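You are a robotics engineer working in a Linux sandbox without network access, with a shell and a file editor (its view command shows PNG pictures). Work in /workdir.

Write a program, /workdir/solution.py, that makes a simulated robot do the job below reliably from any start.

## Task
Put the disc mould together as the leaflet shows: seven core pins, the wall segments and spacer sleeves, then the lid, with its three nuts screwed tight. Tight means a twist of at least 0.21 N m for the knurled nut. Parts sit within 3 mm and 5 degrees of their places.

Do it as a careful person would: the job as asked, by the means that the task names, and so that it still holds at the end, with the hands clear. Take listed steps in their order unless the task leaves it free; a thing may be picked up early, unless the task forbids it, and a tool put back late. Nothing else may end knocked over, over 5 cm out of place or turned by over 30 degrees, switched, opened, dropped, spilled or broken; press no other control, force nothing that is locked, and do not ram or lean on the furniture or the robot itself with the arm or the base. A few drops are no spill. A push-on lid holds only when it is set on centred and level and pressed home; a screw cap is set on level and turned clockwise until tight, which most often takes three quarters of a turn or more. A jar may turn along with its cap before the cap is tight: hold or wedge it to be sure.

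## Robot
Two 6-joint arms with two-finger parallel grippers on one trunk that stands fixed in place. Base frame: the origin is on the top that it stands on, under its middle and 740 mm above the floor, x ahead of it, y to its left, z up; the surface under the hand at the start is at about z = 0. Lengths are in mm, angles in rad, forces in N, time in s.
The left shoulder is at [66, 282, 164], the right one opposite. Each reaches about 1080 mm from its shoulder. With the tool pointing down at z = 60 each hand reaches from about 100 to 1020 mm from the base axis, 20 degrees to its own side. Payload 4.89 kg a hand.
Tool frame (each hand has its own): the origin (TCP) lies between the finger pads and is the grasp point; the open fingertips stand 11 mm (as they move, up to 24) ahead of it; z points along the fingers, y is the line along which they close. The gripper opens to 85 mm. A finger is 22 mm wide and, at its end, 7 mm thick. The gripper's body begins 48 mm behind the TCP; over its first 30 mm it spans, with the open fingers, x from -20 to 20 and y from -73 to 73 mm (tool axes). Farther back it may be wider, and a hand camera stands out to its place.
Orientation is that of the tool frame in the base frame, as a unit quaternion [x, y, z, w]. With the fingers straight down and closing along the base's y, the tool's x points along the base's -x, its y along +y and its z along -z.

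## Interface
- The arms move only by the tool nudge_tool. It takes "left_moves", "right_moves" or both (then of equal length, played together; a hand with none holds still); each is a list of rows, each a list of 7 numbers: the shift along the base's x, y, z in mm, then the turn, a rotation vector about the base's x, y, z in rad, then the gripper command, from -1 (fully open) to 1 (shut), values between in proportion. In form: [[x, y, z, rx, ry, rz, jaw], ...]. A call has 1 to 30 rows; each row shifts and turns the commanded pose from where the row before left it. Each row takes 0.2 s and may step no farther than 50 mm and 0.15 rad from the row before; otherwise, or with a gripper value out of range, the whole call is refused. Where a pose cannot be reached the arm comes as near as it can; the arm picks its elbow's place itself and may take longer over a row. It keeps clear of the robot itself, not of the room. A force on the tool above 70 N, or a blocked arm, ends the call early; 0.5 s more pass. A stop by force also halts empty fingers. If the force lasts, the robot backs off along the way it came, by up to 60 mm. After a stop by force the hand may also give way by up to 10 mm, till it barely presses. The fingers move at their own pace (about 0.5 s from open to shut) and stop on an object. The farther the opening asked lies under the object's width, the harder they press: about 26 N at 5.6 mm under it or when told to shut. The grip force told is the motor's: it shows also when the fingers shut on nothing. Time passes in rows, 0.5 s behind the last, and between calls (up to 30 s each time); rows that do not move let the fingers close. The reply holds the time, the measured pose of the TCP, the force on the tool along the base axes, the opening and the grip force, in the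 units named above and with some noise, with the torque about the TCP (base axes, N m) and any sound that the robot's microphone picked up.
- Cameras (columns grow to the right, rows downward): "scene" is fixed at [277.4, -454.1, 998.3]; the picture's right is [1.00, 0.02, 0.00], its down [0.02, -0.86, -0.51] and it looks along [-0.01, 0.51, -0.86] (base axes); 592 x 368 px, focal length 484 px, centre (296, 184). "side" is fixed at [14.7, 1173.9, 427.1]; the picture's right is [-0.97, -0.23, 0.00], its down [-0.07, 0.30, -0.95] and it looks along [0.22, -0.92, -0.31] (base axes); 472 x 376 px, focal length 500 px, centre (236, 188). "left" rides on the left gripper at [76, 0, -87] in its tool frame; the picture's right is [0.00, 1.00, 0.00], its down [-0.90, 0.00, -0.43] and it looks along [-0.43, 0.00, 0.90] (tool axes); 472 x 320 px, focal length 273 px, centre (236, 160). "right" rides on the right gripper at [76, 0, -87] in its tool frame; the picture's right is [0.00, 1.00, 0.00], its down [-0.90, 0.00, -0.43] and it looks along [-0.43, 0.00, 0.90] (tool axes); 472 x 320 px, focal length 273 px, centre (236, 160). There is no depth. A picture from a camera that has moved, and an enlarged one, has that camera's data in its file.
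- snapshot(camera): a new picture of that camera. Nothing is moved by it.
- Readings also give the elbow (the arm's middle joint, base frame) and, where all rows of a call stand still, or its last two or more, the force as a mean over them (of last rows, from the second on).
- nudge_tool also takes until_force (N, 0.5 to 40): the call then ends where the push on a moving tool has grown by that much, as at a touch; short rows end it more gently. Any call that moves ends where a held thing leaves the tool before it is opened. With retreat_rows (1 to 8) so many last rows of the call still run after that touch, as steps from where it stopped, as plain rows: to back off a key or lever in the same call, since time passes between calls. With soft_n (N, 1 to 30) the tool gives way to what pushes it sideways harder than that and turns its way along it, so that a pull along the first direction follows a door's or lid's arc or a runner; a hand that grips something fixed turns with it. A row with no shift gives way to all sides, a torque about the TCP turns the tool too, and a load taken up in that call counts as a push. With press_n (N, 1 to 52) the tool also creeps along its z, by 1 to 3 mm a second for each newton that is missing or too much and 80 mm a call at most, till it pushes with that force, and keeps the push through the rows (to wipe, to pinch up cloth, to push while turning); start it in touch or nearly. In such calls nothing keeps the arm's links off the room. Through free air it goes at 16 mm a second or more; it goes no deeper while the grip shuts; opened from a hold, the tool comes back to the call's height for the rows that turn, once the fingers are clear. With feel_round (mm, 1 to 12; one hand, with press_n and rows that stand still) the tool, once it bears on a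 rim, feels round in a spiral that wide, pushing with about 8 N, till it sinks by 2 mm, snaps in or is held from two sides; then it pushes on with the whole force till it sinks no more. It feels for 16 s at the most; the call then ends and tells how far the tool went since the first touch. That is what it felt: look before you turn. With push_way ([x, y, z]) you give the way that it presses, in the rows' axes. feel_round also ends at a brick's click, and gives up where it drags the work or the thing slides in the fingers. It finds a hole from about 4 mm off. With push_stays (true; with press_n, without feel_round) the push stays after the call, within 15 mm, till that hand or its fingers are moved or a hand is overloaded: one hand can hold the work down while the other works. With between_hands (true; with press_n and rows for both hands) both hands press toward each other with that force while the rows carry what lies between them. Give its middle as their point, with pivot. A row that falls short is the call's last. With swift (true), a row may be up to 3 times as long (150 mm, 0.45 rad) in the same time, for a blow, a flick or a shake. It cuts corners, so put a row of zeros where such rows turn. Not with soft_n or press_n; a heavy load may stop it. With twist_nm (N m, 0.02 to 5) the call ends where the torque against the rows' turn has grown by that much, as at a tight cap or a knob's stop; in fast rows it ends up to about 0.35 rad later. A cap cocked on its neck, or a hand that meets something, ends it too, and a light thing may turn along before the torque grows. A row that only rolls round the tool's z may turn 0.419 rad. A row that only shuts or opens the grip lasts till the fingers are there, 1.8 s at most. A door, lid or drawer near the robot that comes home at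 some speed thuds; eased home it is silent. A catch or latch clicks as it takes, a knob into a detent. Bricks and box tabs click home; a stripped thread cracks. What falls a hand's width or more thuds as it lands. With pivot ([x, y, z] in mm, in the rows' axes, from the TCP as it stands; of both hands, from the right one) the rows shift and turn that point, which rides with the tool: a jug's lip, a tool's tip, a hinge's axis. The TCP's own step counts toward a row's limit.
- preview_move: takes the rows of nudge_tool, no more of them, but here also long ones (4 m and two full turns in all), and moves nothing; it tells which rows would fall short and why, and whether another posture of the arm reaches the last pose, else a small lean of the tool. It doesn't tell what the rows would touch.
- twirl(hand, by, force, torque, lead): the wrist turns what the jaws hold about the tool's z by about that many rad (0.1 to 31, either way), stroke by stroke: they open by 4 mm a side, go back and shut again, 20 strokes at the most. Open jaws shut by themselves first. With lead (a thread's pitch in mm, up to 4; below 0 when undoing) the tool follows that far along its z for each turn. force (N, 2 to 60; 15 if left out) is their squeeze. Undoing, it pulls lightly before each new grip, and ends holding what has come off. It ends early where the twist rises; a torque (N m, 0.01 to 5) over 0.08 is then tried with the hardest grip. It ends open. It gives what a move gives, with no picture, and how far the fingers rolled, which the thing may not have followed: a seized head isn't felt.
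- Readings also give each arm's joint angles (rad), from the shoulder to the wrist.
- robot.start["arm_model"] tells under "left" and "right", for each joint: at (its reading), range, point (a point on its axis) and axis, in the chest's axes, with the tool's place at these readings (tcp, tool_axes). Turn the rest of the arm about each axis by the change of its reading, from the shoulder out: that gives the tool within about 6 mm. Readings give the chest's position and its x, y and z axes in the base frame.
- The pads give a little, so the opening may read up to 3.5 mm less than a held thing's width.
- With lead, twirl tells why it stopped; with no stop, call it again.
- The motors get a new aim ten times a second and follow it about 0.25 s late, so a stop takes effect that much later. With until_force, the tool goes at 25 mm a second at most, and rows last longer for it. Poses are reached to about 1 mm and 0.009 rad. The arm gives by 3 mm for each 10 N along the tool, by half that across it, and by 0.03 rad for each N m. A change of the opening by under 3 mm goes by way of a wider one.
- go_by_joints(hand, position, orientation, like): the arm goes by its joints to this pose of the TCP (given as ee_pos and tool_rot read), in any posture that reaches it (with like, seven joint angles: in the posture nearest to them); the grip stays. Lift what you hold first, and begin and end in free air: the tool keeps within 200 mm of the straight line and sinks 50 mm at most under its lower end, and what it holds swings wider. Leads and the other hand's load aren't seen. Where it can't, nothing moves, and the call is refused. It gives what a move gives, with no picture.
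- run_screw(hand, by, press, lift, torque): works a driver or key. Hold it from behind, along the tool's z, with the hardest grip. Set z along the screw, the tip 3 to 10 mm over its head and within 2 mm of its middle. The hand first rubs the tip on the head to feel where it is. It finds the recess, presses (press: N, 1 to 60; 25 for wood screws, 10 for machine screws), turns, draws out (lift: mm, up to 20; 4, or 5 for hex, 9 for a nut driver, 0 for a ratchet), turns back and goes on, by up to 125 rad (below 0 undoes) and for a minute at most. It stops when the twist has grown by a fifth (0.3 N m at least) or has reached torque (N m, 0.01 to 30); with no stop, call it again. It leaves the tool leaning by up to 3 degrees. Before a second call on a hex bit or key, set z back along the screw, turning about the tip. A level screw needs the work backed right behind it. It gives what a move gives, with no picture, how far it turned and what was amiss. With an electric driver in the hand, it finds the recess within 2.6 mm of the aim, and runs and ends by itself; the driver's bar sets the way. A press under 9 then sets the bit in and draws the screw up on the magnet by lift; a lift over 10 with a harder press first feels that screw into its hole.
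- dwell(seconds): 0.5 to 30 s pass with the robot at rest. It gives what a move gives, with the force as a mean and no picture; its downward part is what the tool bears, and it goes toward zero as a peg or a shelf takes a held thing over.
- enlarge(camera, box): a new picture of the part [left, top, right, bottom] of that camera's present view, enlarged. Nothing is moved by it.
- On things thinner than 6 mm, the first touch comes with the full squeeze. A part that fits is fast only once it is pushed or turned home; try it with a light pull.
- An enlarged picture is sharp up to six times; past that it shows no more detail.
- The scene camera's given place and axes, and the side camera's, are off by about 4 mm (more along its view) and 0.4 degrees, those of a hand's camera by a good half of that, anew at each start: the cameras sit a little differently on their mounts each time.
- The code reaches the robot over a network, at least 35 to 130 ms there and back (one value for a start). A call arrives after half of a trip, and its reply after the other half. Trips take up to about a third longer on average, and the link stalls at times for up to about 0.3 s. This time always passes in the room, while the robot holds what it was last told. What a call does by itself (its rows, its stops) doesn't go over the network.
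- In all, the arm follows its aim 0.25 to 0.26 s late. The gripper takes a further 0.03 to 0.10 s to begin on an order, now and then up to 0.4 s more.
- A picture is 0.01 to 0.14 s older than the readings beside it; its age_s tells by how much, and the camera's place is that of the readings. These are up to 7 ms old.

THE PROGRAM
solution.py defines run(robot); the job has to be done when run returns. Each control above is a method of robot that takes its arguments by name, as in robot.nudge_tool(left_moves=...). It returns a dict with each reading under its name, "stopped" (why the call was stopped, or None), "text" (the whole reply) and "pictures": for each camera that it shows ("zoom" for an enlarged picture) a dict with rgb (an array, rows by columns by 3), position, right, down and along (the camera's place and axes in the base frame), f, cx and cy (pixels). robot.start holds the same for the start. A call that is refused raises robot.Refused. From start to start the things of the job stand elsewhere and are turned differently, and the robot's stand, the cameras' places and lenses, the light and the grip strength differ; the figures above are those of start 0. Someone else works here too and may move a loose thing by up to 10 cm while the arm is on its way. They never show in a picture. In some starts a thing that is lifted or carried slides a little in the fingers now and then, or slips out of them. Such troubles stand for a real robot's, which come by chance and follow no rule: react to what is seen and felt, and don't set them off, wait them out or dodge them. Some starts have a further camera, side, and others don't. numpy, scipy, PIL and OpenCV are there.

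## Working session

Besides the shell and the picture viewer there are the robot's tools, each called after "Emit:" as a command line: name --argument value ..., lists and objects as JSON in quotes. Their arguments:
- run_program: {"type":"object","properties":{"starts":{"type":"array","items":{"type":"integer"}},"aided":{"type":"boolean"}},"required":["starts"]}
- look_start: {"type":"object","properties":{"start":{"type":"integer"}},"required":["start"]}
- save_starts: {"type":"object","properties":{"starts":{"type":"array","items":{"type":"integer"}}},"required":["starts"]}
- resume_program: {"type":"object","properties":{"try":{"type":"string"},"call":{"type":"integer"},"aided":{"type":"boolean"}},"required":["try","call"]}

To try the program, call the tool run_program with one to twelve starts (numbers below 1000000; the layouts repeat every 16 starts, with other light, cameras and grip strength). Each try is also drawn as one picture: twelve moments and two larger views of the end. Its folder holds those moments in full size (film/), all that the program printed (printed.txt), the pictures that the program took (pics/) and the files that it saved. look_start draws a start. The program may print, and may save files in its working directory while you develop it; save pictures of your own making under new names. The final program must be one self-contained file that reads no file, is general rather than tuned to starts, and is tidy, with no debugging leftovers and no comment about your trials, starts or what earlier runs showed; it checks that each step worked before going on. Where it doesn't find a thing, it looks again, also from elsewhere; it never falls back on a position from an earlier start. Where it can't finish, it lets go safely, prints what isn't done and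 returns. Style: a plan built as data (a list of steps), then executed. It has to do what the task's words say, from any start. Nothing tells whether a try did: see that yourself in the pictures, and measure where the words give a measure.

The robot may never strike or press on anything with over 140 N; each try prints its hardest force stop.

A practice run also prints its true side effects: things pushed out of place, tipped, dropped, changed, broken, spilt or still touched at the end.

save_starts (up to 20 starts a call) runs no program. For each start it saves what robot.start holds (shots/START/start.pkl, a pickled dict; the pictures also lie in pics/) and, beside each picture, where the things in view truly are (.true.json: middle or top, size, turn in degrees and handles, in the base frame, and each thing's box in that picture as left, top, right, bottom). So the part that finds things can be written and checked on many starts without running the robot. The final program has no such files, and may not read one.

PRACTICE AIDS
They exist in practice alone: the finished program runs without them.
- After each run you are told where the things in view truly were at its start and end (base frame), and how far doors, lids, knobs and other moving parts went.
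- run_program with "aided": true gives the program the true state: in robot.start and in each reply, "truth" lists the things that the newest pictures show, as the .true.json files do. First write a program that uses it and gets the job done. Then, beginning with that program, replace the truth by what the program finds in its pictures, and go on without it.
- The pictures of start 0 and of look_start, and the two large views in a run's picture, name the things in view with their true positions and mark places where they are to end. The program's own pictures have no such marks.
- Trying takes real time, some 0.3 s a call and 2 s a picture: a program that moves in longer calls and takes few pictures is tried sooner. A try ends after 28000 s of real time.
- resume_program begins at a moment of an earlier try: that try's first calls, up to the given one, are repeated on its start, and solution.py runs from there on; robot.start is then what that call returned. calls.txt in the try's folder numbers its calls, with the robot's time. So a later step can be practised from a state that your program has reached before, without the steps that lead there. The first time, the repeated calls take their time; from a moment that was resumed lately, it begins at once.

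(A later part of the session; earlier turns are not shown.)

```bash
cd /workdir; cat src/70_job.py
```

```text
# ---------------------------------------------------------------- the job

STOCK = {"leaflet": 1, "mould": 1, "rack": 1, "lid": 1, "segment": 3, "nut": 3, "sleeve": 3, "pin": 7}
LEAST_SCORE = {"leaflet": 0.78, "mould": 0.84, "rack": 0.72, "lid": 0.65, "segment": 0.74, "nut": 0.66, "sleeve": 0.68}
# The share of its edges that must bear out a part near a known pose, and one on its seat.
LEAST_SUPPORT, SEATED_SUPPORT = 0.42, 0.6
SEATS = {"pin": [pose(hole + UP * HOLE_FLOOR) for hole in HOLES],
         "segment": [flat_pose(0, 0, PLATE_TOP, angle) for angle in STUD_ANGLES],
         "sleeve": [pose(stud + UP * PLATE_TOP) for stud in STUDS],
         "lid": [pose(UP * LID_SEAT)],
         "nut": [pose(stud + UP * NUT_ON_THREAD) for stud in STUDS]}
# How far over its seat a part first meets the mould.
ENTRY = {"pin": DISC_TOP - HOLE_FLOOR, "segment": WALL_HEIGHT, "sleeve": STUD_TOP - PLATE_TOP,
         "lid": STUD_TOP - LID_SEAT, "nut": STUD_TOP - NUT_ON_THREAD}
SEATING_FORCE = {"pin": 8, "segment": 10, "sleeve": 8, "lid": 10, "nut": 5}
# A part that feels, or looks, no higher than this over its seat is on it.
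FEELS_SEATED = {"pin": 6.0, "segment": 4.0, "sleeve": 6.0, "lid": 3.0, "nut": 3.0}
LOOKS_SEATED = {**FEELS_SEATED, "segment": 2.5}
# N m. A nut is run down until it bears, then tried with each twist until the pads hold one; 0.21 is asked for.
BEARING_TWIST, TIGHT_TWISTS = 0.15, (0.33, 0.26, 0.235)
# Survey stations for the left arm, mirrored for the right: x, y, z, yaw, lean.
STATIONS = [(330, 90, 480, 90, -10), (330, 300, 480, 90, -10), (330, 510, 480, 90, -10),
            (380, 560, 420, 170, 0), (380, 150, 420, 170, 0)]
MORE_STATIONS = [(520, 300, 440, 20, 0), (520, 620, 440, 20, 0), (200, 720, 400, 230, 0), (200, 120, 400, 130, 0)]
# Places where a small part does not stand out, each in the frame of the thing that it is on or against.
NOOKS = {"mould": [np.zeros(3), *polar(90, around(6))], "rack": grid([-95, 0, 95], [0], [0]),
         "leaflet": grid([-30], [-150, -50, 50, 150], [0])}
# Views of the disc for calibration: distance, roll, lean, how far aside the disc is.
DISC_VIEWS = [(270, -130, 0, 50), (185, -65, 0, 0), (190, 0, -20, 0), (185, 65, 0, 0), (270, 130, 0, -50)]


class Job:
    def __init__(self, robot):
        self.robot = robot
        self.room = Room(find_wall(robot.start["pictures"]["scene"]) - 15, [Thing("unseen", np.eye(4))])
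        self.arms = left, right = [Arm(robot, name, self.room) for name in ("left", "right")]
        left.other, right.other = right, left
        self.active = right
        self.grasp = None
        self.lost = None
        self.mould_poses = {}
        self.survey_views = []

    def use(self, arm, park=PARKS[0]):
        """Make room for one arm by parking the other."""
        if row_size(arm.other.aim, park_pose(arm.other, park)) > 0.2:
            arm.other.travel(park_pose(arm.other, park))
        self.active = arm

    def seat(self, arm, kind, slot):
        """A part's place, by the mould's pose as this arm's own camera measured it."""
        return self.mould_poses[arm] @ SEATS[kind][slot]

    # ---- finding

    def tour(self, arm, poses, points=None):
        """A picture from each of these poses that the arm can get to."""
        self.use(arm)
        arm.opening = FULL_OPENING
        for T in poses:
            with suppress(NoWay):
                arm.travel(T)
                yield arm, arm.view(points)

    def stations_around(self, arm, point, distance):
        """Free poses from which to see a point, one from each of three sides where there is room."""
        stations = []
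        for side in (-120, 0, 120):
            poses = (arm.viewpoint(point, distance, (side + aside) * DEG, lean * DEG)
                     for lean in (10, -10) for aside in (0, -35, 35))
            stations += islice((T for T in poses if pose_cost(arm, PARKS[0], self.room, T, FULL_OPENING, 0) < 1), 1)
        return stations

    def look_around(self, point, distance, points=None):
        arm = max((self.active, self.active.other), key=lambda arm: len(self.stations_around(arm, point, distance)))
        return list(self.tour(arm, self.stations_around(arm, point, distance), points))

    def survey(self, stations):
        views = []
        for arm in (self.active, self.active.other):
            side = -arm.kinematics.side
            views += self.tour(arm, [pose((x, side * y, z), tool_down(side * yaw * DEG, lean * DEG))
                                     for x, y, z, yaw, lean in stations])
        return views

    def missing(self):
        return [kind for kind, count in STOCK.items() if len(self.room.all(kind)) < count]

    def identify(self, views):
        """Add to the room those missing things that the views show standing."""
        views = [replace(view, camera=view.tool @ CAMERA_MOUNT @ arm.camera_fix) for arm, view in views]
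        if self.room.bench is None:
            self.room.bench = Maps(views).bench()
        for kind in STOCK:
            if kind in self.missing() and kind != "pin":
                maps = Maps(views, self.room.without(*self.room.all("unseen")).things)
                for score, thing in maps.find(kind, STOCK[kind] - len(self.room.all(kind)), self.room.bench):
                    if score > LEAST_SCORE[kind]:
                        self.room.things.append(thing)
                        if kind == "rack":
                            self.room.things += [Thing("pin", thing.pose @ pose((RACK_PITCH * i, 0, RACK_FLOOR)))
                                                 for i in range(-3, 4)]

    def find_everything(self):
        """Look over the whole bench."""
        for arm in self.arms:
            if arm.aim[2, 3] < 375:
                arm.slide(shifted(arm.aim, UP * (380 - arm.aim[2, 3])), 1)
        for stations in (STATIONS, MORE_STATIONS):
            self.survey_views += self.survey(stations)
            self.room.things[:] = self.room.all("unseen")
            self.identify(self.survey_views)
            if not self.missing():
                break
        if {"leaflet", "mould", "rack"} & set(self.missing()):
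            raise Trouble(f"did not find: {', '.join(self.missing())}")
        self.room.forget(*self.room.all("unseen"))

    def calibrate(self):
        """Measure the mould closely with each hand's camera, and with it that camera's mount."""
        mould = self.room.all("mould")[0]
        middle = apply(mould.pose, UP * DISC_TOP)
        for arm in (self.active, self.active.other):
            self.use(arm)
            arm.camera_fix, views = np.eye(4), []
            for distance, roll, lean, aside in DISC_VIEWS:
                T = arm.viewpoint(middle, distance, roll * DEG, lean * DEG)
                with suppress(NoWay):
                    arm.travel(shifted(T, aside * T[:3, 1]))
                    views.append(arm.view(middle + polar(DISC_R + 14, around(8))))
            if len(views) < 3:
                raise Trouble(f"the {arm.name} arm cannot look at the mould")
            arm.camera_fix, self.mould_poses[arm], support = fit_camera(views, mould, self.room)
            if support < 0.5:
                raise Trouble(f"the {arm.name} camera does not show the mould's disc clearly")
            mould.pose = self.mould_poses[arm]
        self.room.things[:] = [mould] + self.room.all("leaflet")
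        self.identify(self.survey_views)

    def spots(self, views, kind, near, scope):
        """The likeliest points at which wide views show a part, favouring those within `scope` of a point."""
        if not views:
            return []
        known = [replace(thing, kind="rack tabs") if (kind, thing.kind) == ("pin", "rack") else thing
                 for thing in self.room.things]
        maps = Maps([view for _, view in views], known)
        if kind in SMALL_PARTS:
            spots = [(score, point) for score, point in maps.spots(kind, self.room.bench)
                     if point[2] < 40 or self.room.to_things(point[None])[0] < 50]
        else:
            spots = [(score, thing.middle) for score, thing in maps.find(kind, 3, self.room.bench)]
        spots.sort(key=lambda spot: -spot[0] / (1 + (length((spot[1] - near)[:2]) / scope) ** 2))
        return [point for _, point in spots[:3]]

    def leads(self, kind, near):
        """Points to look at closely for a missing part: where it was last, what stands out around there,
        what stands out on the whole bench, and the nooks."""
        yield near
        yield from self.spots(self.look_around(np.r_[near[:2], 10], 380), kind, near, 100)
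        yield from self.spots(self.survey(STATIONS + MORE_STATIONS), kind, near, 600)
        nooks = [apply(thing.pose, nook) for thing in self.room.all(*NOOKS) for nook in NOOKS[thing.kind]]
        yield from sorted(nooks, key=lambda nook: length(nook - near))

    def search(self, kind, near):
        """Follow the leads until a missing part is found, and add it to the room as it lies."""
        size, tried = hunt_size(kind), []
        for lead in self.leads(kind, near):
            point = np.r_[lead[:2], 25]
            if all(length(point - other) > size.scope / 3 for other in tried):
                tried.append(point)
                region = point + size.scope * BALL if kind in SMALL_PARTS else None
                views = [view for _, view in self.look_around(point, size.distance, region)]
                T, support = Hunt(views, kind, self.room).best(point) if len(views) > 1 else (None, 0)
                if support > size.support:
                    self.room.things.append(Thing(kind, T, just_found=True))
                    self.check_way_up(self.room.things[-1])
                    return

    def check_way_up(self, part):
        """A segment goes in only on its foot, which shows by its bevelled ends: look at them closely."""
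        if part.kind == "segment":
            ends = apply(part.pose, polar(np.mean(WALL_R), np.array([-1, 1]) * WALL_FOOT_HALF_ARC, WALL_HEIGHT / 2))
            views = [view for end in ends for _, view in self.look_around(end, 220, end + 38 * BALL)]
            found, support = fit_way_up(views, part, self.room) if views else (None, 0)
            if support > LEAST_SUPPORT:
                part.pose, part.just_found = settled(part.kind, found, self.room), True

    def measure(self, arm, part):
        """Look closely at a loose part and correct its pose."""
        found, support = fit_resting(arm.view(surroundings(part.kind, part.pose)), part, self.room)
        if support > LEAST_SUPPORT:
            part.pose = found
        elif not part.just_found:
            raise Lost(part, "is not where it was seen")

    def measure_in_hand(self, arm):
        """Look at how the held part lies between the fingers; it may have slid down or tipped."""
        kind = arm.held.kind
        view = arm.view(surroundings(kind, arm.pose @ arm.in_hand))
        frame = pose(apply(view.tool, UP * 12), tool_down(np.arctan2(-view.tool[0, 1], view.tool[1, 1])))
        tip, spin = np.array({"segment": (2, 0.6), "lid": (1.5, 1.5)}.get(kind, (0.7, 0))) * DEG
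        found, support = fit_pose(view, kind, view.tool @ arm.in_hand, self.room, frame,
                                  (0.8, 0.4, 2, 0.3 * DEG, tip, spin),
                                  (span(4, 1), 0, span(8, 1) + 5, 0, span(6 * DEG, 2 * DEG), span(2 * spin, DEG)))
        if support > LEAST_SUPPORT:
            arm.in_hand = inverse(view.tool) @ found

    def is_seated(self, arm, part, seat):
        """Look at a part that was set on its seat; unless it is plainly down, look from other sides too."""
        free = 0.5 * DEG * (part.kind not in SMALL_PARTS)
        points, seen = surroundings(part.kind, shifted(seat, 6 * UP)), []
        more_views = self.tour(arm, self.stations_around(arm, points.mean(0), 220), points)
        for _, view in chain([(arm, arm.view(points))], more_views):
            found, support = fit_pose(view, part.kind, seat, self.room.without(part), seat,
                                      (0.5, 0.5, 12, free, free, free),
                                      (span(1, 1), span(1, 1), span(14, 1) + 10, 0, 0, 0))
            if support > SEATED_SUPPORT:
                seen.append(found[2, 3] - seat[2, 3])
                if np.median(seen) < LOOKS_SEATED[part.kind]:
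                    part.pose = seat
                    return True
        if not seen:
            raise Lost(part, "is not on its seat")
        part.pose = shifted(seat, UP * np.median(seen))
        return False

    # ---- handling

    def pick(self, part, goals):
        """Take a part up in a way that lets it be set down at one of the goals. False if there is none."""
        for grasp in islice(plan_grasps(self.arms, self.active, self.room, part, goals), 12):
            arm = grasp.arm
            with suppress(NoWay):
                self.use(arm, grasp.park)
                arm.opening = grasp.opening
                arm.travel(backed_off(grasp.tool(part.pose), STANDOFF))
                self.measure(arm, part)
                T = grasp.tool(part.pose)
                if (pose_cost(arm, grasp.park, self.room, T, grasp.opening, LIFT, part) < np.inf
                        and arm.reaches([backed_off(T, 40), T, shifted(T, UP * LIFT)])):
                    self.close_on(arm, T, part, grasp.width)
                    miss = inverse(arm.tool) @ T
                    miss = pose(miss[:3, 3] * (1, 0, 1), turn(turn_between(np.eye(4), miss) * (0, 1, 0)))
                    self.grasp, part.just_found = grasp, False
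                    arm.held, arm.in_hand, arm.grip_width = part, miss @ grasp.in_hand, grasp.width
                    self.room.forget(part)
                    if not arm.slide_to_first([shifted(arm.aim, UP * height) for height in (65, 45)], 0.4):
                        arm.slide(shifted(arm.aim, UP * LIFT), 0.4)
                    return True
        return False

    def close_on(self, arm, T, part, width):
        """Go in along the fingers and shut them; back out if they meet something or find nothing."""
        start, opening = arm.aim, arm.opening
        arm.slide(backed_off(T, 48), 0.3)
        touched = any(arm.creep(arm.corrected(backed_off(T, gap)), 6) for gap in (20, 0))
        if not touched or length(arm.tool[:3, 3] - T[:3, 3]) < 2:
            arm.set_opening(0)
            if abs(arm.width - width) < 2.5:
                return
            arm.set_opening(opening)
        arm.slide(start)
        raise Lost(part, "was not between the fingers")

    def carry_over(self, goals):
        """Carry the held part to above the handiest of the goals, and give that goal."""
        arm = self.active
        _, goal = best_goal(replace(self.grasp, in_hand=arm.in_hand), self.room, goals)
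        if goal is None:
            raise NoWay(f"no room to set the {arm.held.kind} down")
        arm.travel(shifted(goal @ inverse(arm.in_hand), UP * hover_height(goal)))
        return goal

    def lower(self, arm, goal):
        """Lower the held part onto its seat, feeling for the way in where it catches. True once it is there."""
        kind = arm.held.kind
        T = goal @ inverse(arm.in_hand)
        if not any(arm.creep(arm.corrected(shifted(T, UP * (ENTRY[kind] + gap))), 5) for gap in (9, 6, 3)):
            arm.creep(arm.corrected(shifted(T, -3 * UP)), SEATING_FORCE[kind], 3)
        if arm.tool[2, 3] - T[2, 3] > FEELS_SEATED[kind]:
            arm.feel_in(SEATING_FORCE[kind])
        return arm.tool[2, 3] - T[2, 3] < FEELS_SEATED[kind]

    def let_go(self, arm):
        """Open the fingers where the held part is, and back off."""
        part, arm.held = arm.held, None
        part.pose = settled(part.kind, arm.tool @ arm.in_hand, self.room)
        self.room.things.append(part)
        arm.set_opening(release_opening(arm.grip_width))
        arm.slide(backed_off(arm.aim, STANDOFF))

    def put_down(self):
        """Set the held part down on a free spot or, failing that, on what is under it."""
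        arm, part = self.active, self.active.held
        for goals in resting_places((arm, arm.other), self.room, part.kind):
            with suppress(NoWay):
                goal = self.carry_over(goals)
                arm.creep(shifted(goal @ inverse(arm.in_hand), 12 * UP), 5)
                break
        any(arm.creep(shifted(arm.aim, -45 * UP), 3, 1.5) for _ in range(10))
        self.let_go(arm)

    def move_aside(self, part):
        """Move a part to a free spot, standing if that can be done. False if it cannot be taken."""
        arms = sorted(self.arms, key=lambda arm: length(arm.kinematics.foot - part.middle))
        if not any(self.pick(part, goals) for goals in resting_places(arms, self.room.without(part), part.kind)):
            return False
        self.put_down()
        return True

    def fetch(self, kind, seat):
        """Take up a loose part for a seat. A fallen one is stood up first; where there is no way to
        take any, one of them, or else a neighbour, is moved to a free spot."""
        for _ in range(5):
            if not self.room.loose(kind):
                self.search(kind, seat[:3, 3])
            if not self.room.loose(kind):
                raise Gone(f"did not find a loose {kind}")
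            parts = sorted(self.room.loose(kind), key=lambda part: length(part.middle - seat[:3, 3]))
            if any(self.move_aside(part) for part in parts if part.fallen):
                continue
            if any(self.pick(part, variants(kind, seat)) for part in parts if not part.fallen):
                return
            gaps = {other: other.distance(apply(parts[0].pose, BULK[kind][:, :3])).min()
                    for other in self.room.loose(*BULK) if other not in parts}
            neighbours = sorted((other for other in gaps if gaps[other] < 70), key=gaps.get)
            if not any(self.move_aside(part) for part in [part for part in parts if not part.fallen] + neighbours):
                break
        raise NoWay(f"found no way to take a {kind}")

    def insert(self, kind, slot):
        """Fetch a part, lower it onto its seat, let go and see that it is there."""
        self.fetch(kind, self.seat(self.active, kind, slot))
        arm, part = self.active, self.active.held
        for _ in range(3):
            goal = self.carry_over(variants(kind, self.seat(arm, kind, slot)))
            self.measure_in_hand(arm)
            if self.lower(arm, goal):
                break
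            arm.slide(shifted(arm.aim, UP * (ENTRY[kind] + 5)), 0.3)
        else:
            raise Trouble(f"the {kind} does not go in")
        self.let_go(arm)
        if not self.is_seated(arm, part, goal):
            self.check_way_up(part)
            raise Trouble(f"the {kind} stands off its seat")
        return part

    def occupant(self, kind, slot):
        """The part that is known to be on a seat, if any is."""
        points = BULK[kind][:, :3]
        for part, seat in product(self.room.all(kind), variants(kind, self.seat(self.active, kind, slot))):
            offsets = apply(part.pose, points) - apply(seat, points)
            aside = length(offsets[:, :2]).max()
            if (part.placed and aside < 10 or part.just_found and aside < (3.5 if kind in SMALL_PARTS else 1.5)) \
                    and offsets[:, 2].max() < LOOKS_SEATED[kind]:
                return part
        return None

    def fit_part(self, kind, slot):
        """See to it that a part is on its seat."""
        part = self.occupant(kind, slot) or self.insert(kind, slot)
        part.placed = True
        return part

    def tighten(self, slot):
        """Run a nut down its stud and tighten it. One that bound on the way down is first turned back."""
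        nut, arm = self.fit_part("nut", slot), self.active
        seat = self.mould_poses[arm] @ pose(STUDS[slot] + UP * NUT_SEAT)
        bearing = arm.kinematics.stance(pose(seat[:3, 3], tool_down()))[0]
        hold = Hold(seat[:3, 3], bearing, nut.pose[2, 3] + FINGER_LEVEL["nut"] + 1, GRIP_WIDTH["nut"])
        T = hold.tool(0)
        self.use(arm)
        arm.opening = release_opening(hold.width)
        arm.travel(backed_off(T, STANDOFF))
        arm.view()
        self.close_on(arm, T, nut, hold.width)
        if nut.bound:
            arm.twirl(by=-2 * np.pi, lead=-NUT_LEAD)
        bears = any(arm.twirl(by=31, lead=NUT_LEAD, torque=BEARING_TWIST) for _ in range(4))
        twist = next((twist for twist in TIGHT_TWISTS if bears and arm.twirl(by=1.5, torque=twist)), None)
        arm.slide(backed_off(arm.aim, STANDOFF))
        down = self.is_seated(arm, nut, seat)
        nut.bound = bool(twist) and not down
        if not (twist and down):
            raise Trouble("the nut is not tight on the lid")
        print(f"nut {slot + 1} is down and holds a twist of {twist} N m")

    def recover(self):
        """After trouble: put down what is held, draw back, and find what was lost."""
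        arm = self.active
        if arm.held:
            self.put_down()
        elif arm.aim[2, 3] < 130:
            arm.slide_to_first([backed_off(arm.aim, STANDOFF), shifted(arm.aim, UP * STANDOFF),
                                backed_off(arm.aim, 40)])
        if self.lost:
            part, self.lost = self.lost, None
            self.room.forget(part)
            self.search(part.kind, part.middle)

    def withdraw(self):
        """Take the hands clear of the work."""
        self.lost = None
        self.recover()
        self.active.travel(park_pose(self.active, PARKS[0]))


@dataclass
class Step:
    aim: str
    action: callable
    arguments: tuple = ()
    tries: int = 10


PLAN = [Step("find the parts", Job.find_everything, tries=2),
        Step("measure the mould", Job.calibrate, tries=2),
        *(Step(f"fit {kind} {slot + 1}", Job.fit_part, (kind, slot))
          for kind in ("pin", "segment", "sleeve", "lid") for slot in range(STOCK[kind])),
        *(step for slot in range(STOCK["nut"]) for step in (Step(f"put nut {slot + 1} on", Job.fit_part, ("nut", slot)),
                                                            Step(f"tighten nut {slot + 1}", Job.tighten, (slot,))))]
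WITHDRAW = Step("take the hands clear", Job.withdraw, tries=3)


def carry_out(job, step):
    """Try a step until it has worked; False if it has not."""
    for attempt in range(step.tries):
        try:
            if attempt:
                job.recover()
            step.action(job, *step.arguments)
            return True
        except (Trouble, job.robot.Refused) as trouble:
            print(f"{step.aim}: {trouble}")
            if isinstance(trouble, Lost):
                job.lost = trouble.part
            if isinstance(trouble, Gone):
                break
    return False


def run(robot):
    job = Job(robot)
    steps = list(PLAN)
    while steps and carry_out(job, steps[0]):
        steps.pop(0)
    if not carry_out(job, WITHDRAW):
        steps.append(WITHDRAW)
    if steps:
        print("Not done: " + ", ".join(step.aim for step in steps))
    else:
        print("The mould is together and its nuts are tight.")
```

```bash
cd /workdir; cat src/00_head.py src/10_kin.py src/20_room.py
```

```text
"""Assemble the disc mould: core pins, wall segments, spacer sleeves, lid, knurled nuts.

Lengths are in mm and angles in rad; a pose is a 4 x 4 matrix in the base frame.
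A part's own frame has its origin in the middle of its foot and z along its axis;
for a wall segment the origin is the centre of its arc and x points to its middle.
"""
from contextlib import suppress
from dataclasses import dataclass, field, replace
from functools import cached_property, lru_cache
from itertools import chain, islice, product
from typing import NamedTuple

import cv2
import numpy as np
from scipy import fft, ndimage
from scipy.optimize import least_squares
from scipy.spatial.transform import Rotation

DEG = np.pi / 180
UP = np.array([0.0, 0.0, 1.0])

# The mould's base, in a frame whose x points from its middle to a stud.
PLATE_R, PLATE_TOP = 130.0, 14.0
DISC_R, DISC_TOP = 74.2, 26.3
RING_R, RING_TOP = (91.0, 97.0), 22.0
HOLE_PITCH, HOLE_R, HOLE_FLOOR = 38.0, 6.8, 4.0
HOLE_ANGLES = np.arange(30, 390, 60) * DEG
STUD_PITCH, STUD_R, STUD_TOP = 113.0, 4.0, 74.0
STUD_ANGLES = np.array([0, 120, 240]) * DEG
BOLT_PITCH, BOLT_TOP = 115.0, 19.0

# The parts.
PIN_R, PIN_LENGTH, PIN_FLAT_R, PIN_TAPER = 5.9, 54.0, 3.9, 3.0
WALL_R, WALL_HEIGHT, WALL_HALF_ARC = (76.0, 90.0), 36.0, 59.3 * DEG
WALL_FOOT_R, WALL_FOOT_HALF_ARC, WALL_BEVEL_HEIGHT = (77.3, 88.7), 56.1 * DEG, 12.0
SLEEVE_R, SLEEVE_HEIGHT, SLEEVE_BORE_R = 9.8, 36.0, 5.4
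LID_R, LID_THICK, EAR_R, EAR_HOLE_R, LID_HOLE_R = 89.7, 6.0, 13.5, 5.1, 6.8
KNOB_R, KNOB_TOP = 18.5, 38.0
NUT_R, NUT_HEIGHT, NUT_BORE_R, NUT_LEAD = 15.3, 16.0, 4.6, 1.25
NUT_COLLAR_R, NUT_COLLAR_HEIGHT = 9.0, 6.0
GRIP_WIDTH = {"pin": 12.0, "segment": 15.0, "sleeve": 20.0, "lid": 37.3, "nut": 30.2}
SMALL_PARTS, TWO_ENDED = ("pin", "sleeve", "nut"), ("pin", "sleeve")
LID_SEAT = PLATE_TOP + WALL_HEIGHT
NUT_SEAT = LID_SEAT + LID_THICK
NUT_ON_THREAD = 64.5

# The pin rack and the leaflet's stand.
RACK_HALF, RACK_TOP, RACK_PITCH, RACK_FLOOR = (135.0, 19.5), 20.0, 38.0, 5.0
RACK_TABS = (157.0, 11.0)
LEAFLET_HALF_WIDTH, LEAFLET_DEPTH, LEAFLET_TOP = 211.0, 193.0, 265.0


class Trouble(Exception):
    """Something did not go as planned; the step may be tried again."""


class NoWay(Trouble):
    """The arm cannot get there; nothing has moved."""


class Lost(Trouble):
    """A part is not where it should be."""

    def __init__(self, part, how):
        super().__init__(f"a {part.kind} {how}")
        self.part = part


class Gone(Trouble):
    """A part is nowhere on the bench; another try is of no use."""


# ---------------------------------------------------------------- geometry

def pose(position=(0, 0, 0), rotation=np.eye(3)):
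    T = np.eye(4)
    T[:3, :3], T[:3, 3] = rotation, position
    return T


def turn(vector):
    return Rotation.from_rotvec(vector).as_matrix()


def flat_pose(x, y, z=0.0, yaw=0.0):
    return pose((x, y, z), turn(UP * yaw))


def shifted(T, offset):
    return pose(T[:3, 3] + offset, T[:3, :3])


def inverse(T):
    return pose(-T[:3, :3].T @ T[:3, 3], T[:3, :3].T)


def apply(T, points):
    return np.asarray(points, float) @ T[:3, :3].T + T[:3, 3]


def apply_to_spheres(T, spheres):
    return np.c_[apply(T, spheres[:, :3]), spheres[:, 3]]


def spheres_at(points, radius):
    return np.c_[points, np.full(len(points), radius)]


def between(A, B, share):
    return pose(A[:3, 3] + share * (B[:3, 3] - A[:3, 3]), turn(share * turn_between(A, B)) @ A[:3, :3])


def turn_between(A, B):
    """The rotation vector, in base axes, that takes pose A's axes to pose B's."""
    return Rotation.from_matrix(B[:3, :3] @ A[:3, :3].T).as_rotvec()


def yaw_of(T):
    return np.arctan2(T[1, 0], T[0, 0])


def tilt_of(T):
    return np.arccos(np.clip(T[2, 2], -1, 1))


def heading_of(T):
    """The direction in which a pose's z leans."""
    return np.arctan2(T[1, 2], T[0, 2])


def wrap(angle, period=2 * np.pi):
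    return (angle + period / 2) % period - period / 2


def polar(radius, angle, z=0.0):
    angle = np.asarray(angle, float)
    return np.stack(np.broadcast_arrays(radius * np.cos(angle), radius * np.sin(angle), z), -1)


def around(count):
    return np.arange(count) * 2 * np.pi / count


def length(vectors):
    return np.linalg.norm(vectors, axis=-1)


def unit(vectors):
    return vectors / np.maximum(length(vectors), 1e-9)[..., None]


def grid(xs, ys, zs):
    return np.stack(np.meshgrid(xs, ys, zs, indexing="ij"), -1).reshape(-1, 3)


def tool_down(yaw=0.0, lean=0.0):
    """Tool axes with the fingers down; a positive lean points them away from the camera."""
    return turn(UP * yaw) @ turn((0, -lean, 0)) @ np.diag([-1.0, 1.0, -1.0])


def from_outside(*gaps):
    """Signed distance to a solid, from the signed distances to its mutually square faces."""
    gaps = np.stack(np.broadcast_arrays(*gaps), -1)
    return length(np.maximum(gaps, 0)) + np.minimum(gaps.max(-1), 0)


def to_cylinder(p, radius, foot, top, centre=(0.0, 0.0)):
    across = np.hypot(p[..., 0] - centre[0], p[..., 1] - centre[1])
    return from_outside(across - radius, np.maximum(foot - p[..., 2], p[..., 2] - top))


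def to_box(p, low, high):
    return from_outside(*(np.maximum(low[i] - p[..., i], p[..., i] - high[i]) for i in range(3)))


def to_capsule(p, start, end, radius):
    axis = end - start
    share = np.clip((p - start) @ axis / max(axis @ axis, 1e-9), 0, 1)
    return length(p - start - share[..., None] * axis) - radius


# ---------------------------------------------------------------- the robot's shape

UPPER_ARM, FOREARM, WRIST_LINK, WRIST_TO_TCP = 425.0, 392.0, 100.0, 242.0
SHOULDER_OFFSET, ELBOW_OFFSET, WRIST_OFFSET = 138.0, 7.0, 134.0
FULL_OPENING = 85.0
BEARING_LIMIT, ROLL_LIMIT = 166 * DEG, 170 * DEG
CAMERA_MOUNT = pose((75.55, 0, -87.6), np.array([[0, -0.9022, -0.4313], [1, 0, 0], [0, -0.4313, 0.9022]]))
HAND_CAPSULES = [((0, 0, -170), (0, 0, -80), 50.0), ((0, -45, -45), (0, 45, -45), 35.0),
                 ((0, -42, 0), (0, 42, 0), 20.0), ((0, 0, -110), (81, 0, -98), 30.0)]
TRUNK = [(np.array([0.0, 0.0, 0.0]), np.array([0.0, 0.0, 30.0]), 48.0),
         (np.array([25.0, 0.0, 90.0]), np.array([-100.0, 0.0, 90.0]), 38.0),
         (np.array([-10.0, 0.0, 100.0]), np.array([-150.0, 0.0, 850.0]), 25.0)]


def finger_reach(opening):
    """How far the fingertips stand ahead of the TCP."""
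    return 24 - 57 + np.sqrt(57 ** 2 - (opening / 2 - 6) ** 2)


@lru_cache(maxsize=None)
def hand_spheres(opening):
    """Gripper and camera as spheres in the tool frame: rows of x, y, z, radius."""
    half, tip = opening / 2, finger_reach(opening)
    groups = []
    for side in (-1, 1):
        groups += [(grid([-9, 0, 9], side * (half + np.array([2, 5])), tip - np.array([2, 9, 16, 26, 36])), 2),
                   (grid([-7, 7], [side * (half + 9)], [tip - 22, tip - 30]), 5),
                   (grid([-7, 7], [side * (half + 14)], [tip - 40]), 7),
                   (grid([-9, 9], [side * (half + 20)], [tip - 54]), 11),
                   (grid([-8, 8], [side * (37 + half * 0.55)], [-68, -85]), 13)]
    groups += [(grid([0], [-18, 18], [-68]), 20),
               (grid([0], [0], [-105, -135, -165]), 44),
               (grid([-38], [-9, 9], [-95, -116]), 17),
               (grid([55], [0], [-112]), 18),
               (grid([81], [-9, 9], [-98]), 22)]
    return np.vstack([spheres_at(points, radius) for points, radius in groups])


class Kinematics:
    """Closed-form model of one arm in its elbow-up posture.

    A stance is (bearing of the arm's plane, radius of the wrist in it, height of the TCP,
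    pitch, sideways lean, roll). Straight lines between stances keep within the joints' ranges.
    """

    def __init__(self, foot, shoulder_height):
        self.foot = np.array([foot[0], foot[1], 0.0])
        self.hub = self.foot + UP * shoulder_height
        self.side = -np.sign(foot[1])

    def stance(self, T):
        axis = T[:3, 2]
        wrist = T[:3, 3] - WRIST_TO_TCP * axis - self.foot
        radius = np.sqrt(max(wrist[0] ** 2 + wrist[1] ** 2 - WRIST_OFFSET ** 2, 0.0))
        bearing = wrap(np.arctan2(wrist[1], wrist[0]) - np.arctan2(self.side * WRIST_OFFSET, radius))
        outward, sideways = polar(1, [bearing, bearing + np.pi / 2])
        pitch = np.arctan2(axis @ outward, -axis[2])
        lean = np.arcsin(np.clip(axis @ sideways, -1, 1))
        back = -np.cos(pitch) * outward - np.sin(pitch) * UP
        roll = np.arctan2(np.cross(axis, back) @ T[:3, 0], back @ T[:3, 0])
        return np.array([bearing, radius, T[2, 3], pitch, lean, roll])

    def tool(self, stance):
        bearing, radius, height, pitch, lean, roll = stance
        outward, sideways = polar(1, [bearing, bearing + np.pi / 2])
        back = -np.cos(pitch) * outward - np.sin(pitch) * UP
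        axis = np.cos(lean) * (np.sin(pitch) * outward - np.cos(pitch) * UP) + np.sin(lean) * sideways
        x = np.cos(roll) * back + np.sin(roll) * np.cross(axis, back)
        position = self.foot + radius * outward + self.side * WRIST_OFFSET * sideways + WRIST_TO_TCP * axis
        position[2] = height
        return pose(position, np.array([x, np.cross(axis, x), axis]).T)

    def links(self, T, strict=True):
        """Capsules from the foot to the flange; if strict, None where the joints cannot take the pose."""
        bearing, radius, _, pitch, _, roll = self.stance(T)
        outward, sideways = polar(1, [bearing, bearing + np.pi / 2])
        sideways = sideways * self.side
        wrist = T[:3, 3] - WRIST_TO_TCP * T[:3, 2]
        knuckle = wrist - WRIST_LINK * (np.cos(pitch) * outward + np.sin(pitch) * UP)
        out, rise = (knuckle - self.hub) @ outward, knuckle[2] - self.hub[2]
        span = np.hypot(out, rise)
        bend = (UPPER_ARM ** 2 + span ** 2 - FOREARM ** 2) / (2 * UPPER_ARM * span)
        slope = np.arctan2(rise, out) + np.arccos(np.clip(bend, -1, 1))
        if strict and not (abs(bearing) < BEARING_LIMIT and abs(roll) < ROLL_LIMIT and radius > 60
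                           and 130 < span < UPPER_ARM + FOREARM - 8 and -15 * DEG < slope < 178 * DEG):
            return None
        shoulder = self.hub + SHOULDER_OFFSET * sideways
        elbow = self.hub + UPPER_ARM * (np.cos(slope) * outward + np.sin(slope) * UP)
        forearm_end = knuckle - (WRIST_OFFSET - ELBOW_OFFSET) * sideways
        return [(self.foot, self.foot + 10 * UP, 76.0),
                (self.foot, self.hub + 15 * UP, 62.0),
                (self.hub, shoulder + 15 * sideways, 62.0),
                (shoulder, elbow + SHOULDER_OFFSET * sideways, 56.0),
                (elbow + (SHOULDER_OFFSET + 15) * sideways, elbow, 62.0),
                (elbow + ELBOW_OFFSET * sideways, forearm_end, 42.0),
                (forearm_end - 15 * sideways, knuckle, 44.0),
                (knuckle - 0.15 * (wrist - knuckle), wrist, 44.0),
                (wrist - 15 * T[:3, 2], wrist + 70 * T[:3, 2], 44.0)]


def capsule_spheres(capsules, count=5):
    return np.vstack([spheres_at(np.linspace(a, b, count), radius) for a, b, radius in capsules])


def to_capsules(p, capsules):
    return np.min([to_capsule(p, *capsule) for capsule in capsules], axis=0)


def own_clearance(links, held):
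    """The least gap between the outer end of an arm (spheres `held`) and its own inner links."""
    wrist = capsule_spheres(links[6:], 3)
    outer = np.vstack([held, wrist])
    return min((to_capsules(outer[:, :3], links[:4]) - outer[:, 3]).min(),
               (to_capsule(held[:, :3], *links[5]) - held[:, 3]).min())



# ---------------------------------------------------------------- the things on the bench

def to_pin(p):
    return to_cylinder(p, PIN_R, 0, PIN_LENGTH)


def to_sleeve(p):
    return to_cylinder(p, SLEEVE_R, 0, SLEEVE_HEIGHT)


def to_nut(p):
    return np.minimum(to_cylinder(p, NUT_R, NUT_COLLAR_HEIGHT, NUT_HEIGHT), to_cylinder(p, NUT_COLLAR_R, 0, NUT_HEIGHT))


def to_segment(p):
    radius, angle = np.hypot(p[..., 0], p[..., 1]), np.abs(np.arctan2(p[..., 1], p[..., 0]))
    return from_outside(np.maximum(WALL_R[0] - radius, radius - WALL_R[1]),
                        np.maximum(-p[..., 2], p[..., 2] - WALL_HEIGHT),
                        radius * np.sin(np.clip(angle - WALL_HALF_ARC, -np.pi / 2, np.pi / 2)))


def to_lid(p):
    ears = [to_cylinder(p, EAR_R, 0, LID_THICK, polar(radius, angle))
            for angle in STUD_ANGLES for radius in (STUD_PITCH - EAR_R, STUD_PITCH)]
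    return np.min(ears + [to_cylinder(p, LID_R, 0, LID_THICK), to_cylinder(p, KNOB_R, 0, KNOB_TOP)], axis=0)


def to_mould(p):
    studs = [to_cylinder(p, STUD_R, 0, STUD_TOP, polar(STUD_PITCH, angle)) for angle in STUD_ANGLES]
    bolts = [to_cylinder(p, 9, 0, BOLT_TOP, polar(BOLT_PITCH, angle + 60 * DEG)) for angle in STUD_ANGLES]
    ring = np.maximum(to_cylinder(p, RING_R[1], 0, RING_TOP), RING_R[0] - np.hypot(p[..., 0], p[..., 1]))
    plate, disc = to_cylinder(p, PLATE_R, 0, PLATE_TOP), to_cylinder(p, DISC_R, 0, DISC_TOP)
    return np.min([*studs, *bolts, ring, plate, disc], axis=0)


def to_rack_tabs(p):
    return to_box(np.abs(p), (RACK_HALF[0], -RACK_TABS[1], 0), (*RACK_TABS, 10))


def to_rack(p):
    return np.minimum(to_rack_tabs(p), to_box(p, (-RACK_HALF[0], -RACK_HALF[1], 0), (*RACK_HALF, RACK_TOP)))


def to_leaflet(p):
    """The leaning board and all under it; the origin is the middle of its front edge, x points back."""
    slope = p @ unit(np.array([-LEAFLET_TOP, 0, LEAFLET_DEPTH])) - 6
    return np.maximum(slope, to_box(p, (-6, -LEAFLET_HALF_WIDTH, 0), (LEAFLET_DEPTH, LEAFLET_HALF_WIDTH, LEAFLET_TOP)))


def to_unseen(p):
    """Stands for whatever may be on the bench until it has been looked at."""
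    return p[..., 2] - LEAFLET_TOP


# For each kind: the signed distance to it, and how far it extends from its origin.
SOLIDS = {"pin": (to_pin, 55), "sleeve": (to_sleeve, 38), "nut": (to_nut, 23), "segment": (to_segment, 97),
          "lid": (to_lid, 128), "mould": (to_mould, 140), "rack": (to_rack, 160), "rack tabs": (to_rack_tabs, 160),
          "leaflet": (to_leaflet, 390), "unseen": (to_unseen, np.inf)}

# Spheres that stand for a part while it is carried.
BULK = {"pin": spheres_at(grid([0], [0], np.linspace(6, 48, 5)), PIN_R),
        "sleeve": spheres_at(grid([0], [0], [10, 18, 26]), SLEEVE_R),
        "nut": spheres_at(polar(8, around(6), 8), 8),
        "segment": spheres_at(np.vstack([polar(83, np.linspace(-55, 55, 13) * DEG, z) for z in (7, 29)]), 7),
        "lid": spheres_at(np.vstack([polar(radius, around(count), 4)
                                     for radius, count in ((55, 10), (86, 24), (105, 3), (122, 3))]), 4)}


MIDDLE = {"pin": UP * PIN_LENGTH / 2, "sleeve": UP * SLEEVE_HEIGHT / 2, "nut": UP * NUT_HEIGHT / 2,
          "segment": polar(np.mean(WALL_R), 0, WALL_HEIGHT / 2), "lid": UP * LID_THICK / 2}


def lying_pose(kind, middle, heading, tilt, spin=0.0):
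    """The pose of a part that has its middle at a point and leans toward a heading."""
    return pose(middle, turn(UP * heading) @ turn((0, tilt, 0)) @ turn(UP * spin)) @ pose(-MIDDLE[kind])


def overturn(kind):
    """The change of a part's pose that swaps its ends."""
    return pose(2 * MIDDLE[kind] * UP, turn((np.pi, 0, 0)))


def middle_height(kind, tilt):
    """How high a part's middle is when it rests on the bench."""
    return MIDDLE[kind][2] * abs(np.cos(tilt)) + GRIP_WIDTH[kind] / 2 * np.sin(tilt)


def settled(kind, T, room):
    """A part's measured pose, made straight and put on what is under it where it nearly is.
    Both ends of a pin or sleeve are alike; the lower one counts as its foot."""
    if kind in TWO_ENDED and T[2, 2] < 0:
        T = T @ overturn(kind)
    middle, heading, tilt = apply(T, MIDDLE[kind]), heading_of(T), tilt_of(T)
    if kind not in SMALL_PARTS:
        flat = flat_pose(*T[:2, 3], 0, yaw_of(T)) @ (overturn(kind) if T[2, 2] < 0 else np.eye(4))
        return flat if abs(wrap(tilt, np.pi)) < 3 * DEG and middle[2] < MIDDLE[kind][2] + 6 else T
    askew = wrap(tilt, np.pi / 2)
    if abs(askew) < (3 if kind == "pin" and tilt < 1 else 10) * DEG:
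        tilt -= askew
    resting = room.floor_under(middle) + middle_height(kind, tilt)
    middle[2] = resting if abs(middle[2] - resting) < 3.5 else max(middle[2], middle_height(kind, tilt))
    return lying_pose(kind, middle, heading, tilt)


@dataclass(eq=False)
class Thing:
    kind: str
    pose: np.ndarray
    placed: bool = False
    just_found: bool = False
    bound: bool = False

    @property
    def middle(self):
        return apply(self.pose, MIDDLE.get(self.kind, 5 * UP))

    @property
    def fallen(self):
        return tilt_of(self.pose) > 20 * DEG

    def distance(self, points):
        return SOLIDS[self.kind][0](apply(inverse(self.pose), points))


@dataclass
class Room:
    wall: float
    things: list = field(default_factory=list)
    bench: np.ndarray = None

    def without(self, *things):
        return Room(self.wall, [thing for thing in self.things if thing not in things], self.bench)

    def forget(self, *things):
        self.things[:] = self.without(*things).things

    def all(self, *kinds):
        return [thing for thing in self.things if thing.kind in kinds]

    def loose(self, *kinds):
        return [thing for thing in self.all(*kinds) if not thing.placed]

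    def to_things(self, points, horizon=120.0):
        gap = np.full(points.shape[:-1], float(horizon))
        for thing in self.things:
            near = length(points - thing.pose[:3, 3]) < SOLIDS[thing.kind][1] + horizon
            if near.any():
                gap[near] = np.minimum(gap[near], thing.distance(points[near]))
        return gap

    def floor_under(self, point):
        """The height of the first surface straight under a point."""
        heights = np.arange(0, point[2], 0.1)
        return heights[self.to_things(point * (1, 1, 0) + np.outer(heights, UP), 1) < 0].max(initial=0)

    def gaps(self, spheres, horizon=120.0):
        """The free space around each sphere: to the things, the bench and the wall behind it."""
        points, radii = spheres[..., :3], spheres[..., 3]
        return np.min([self.to_things(points, horizon), points[..., 2], self.wall - points[..., 0]], axis=0) - radii
```

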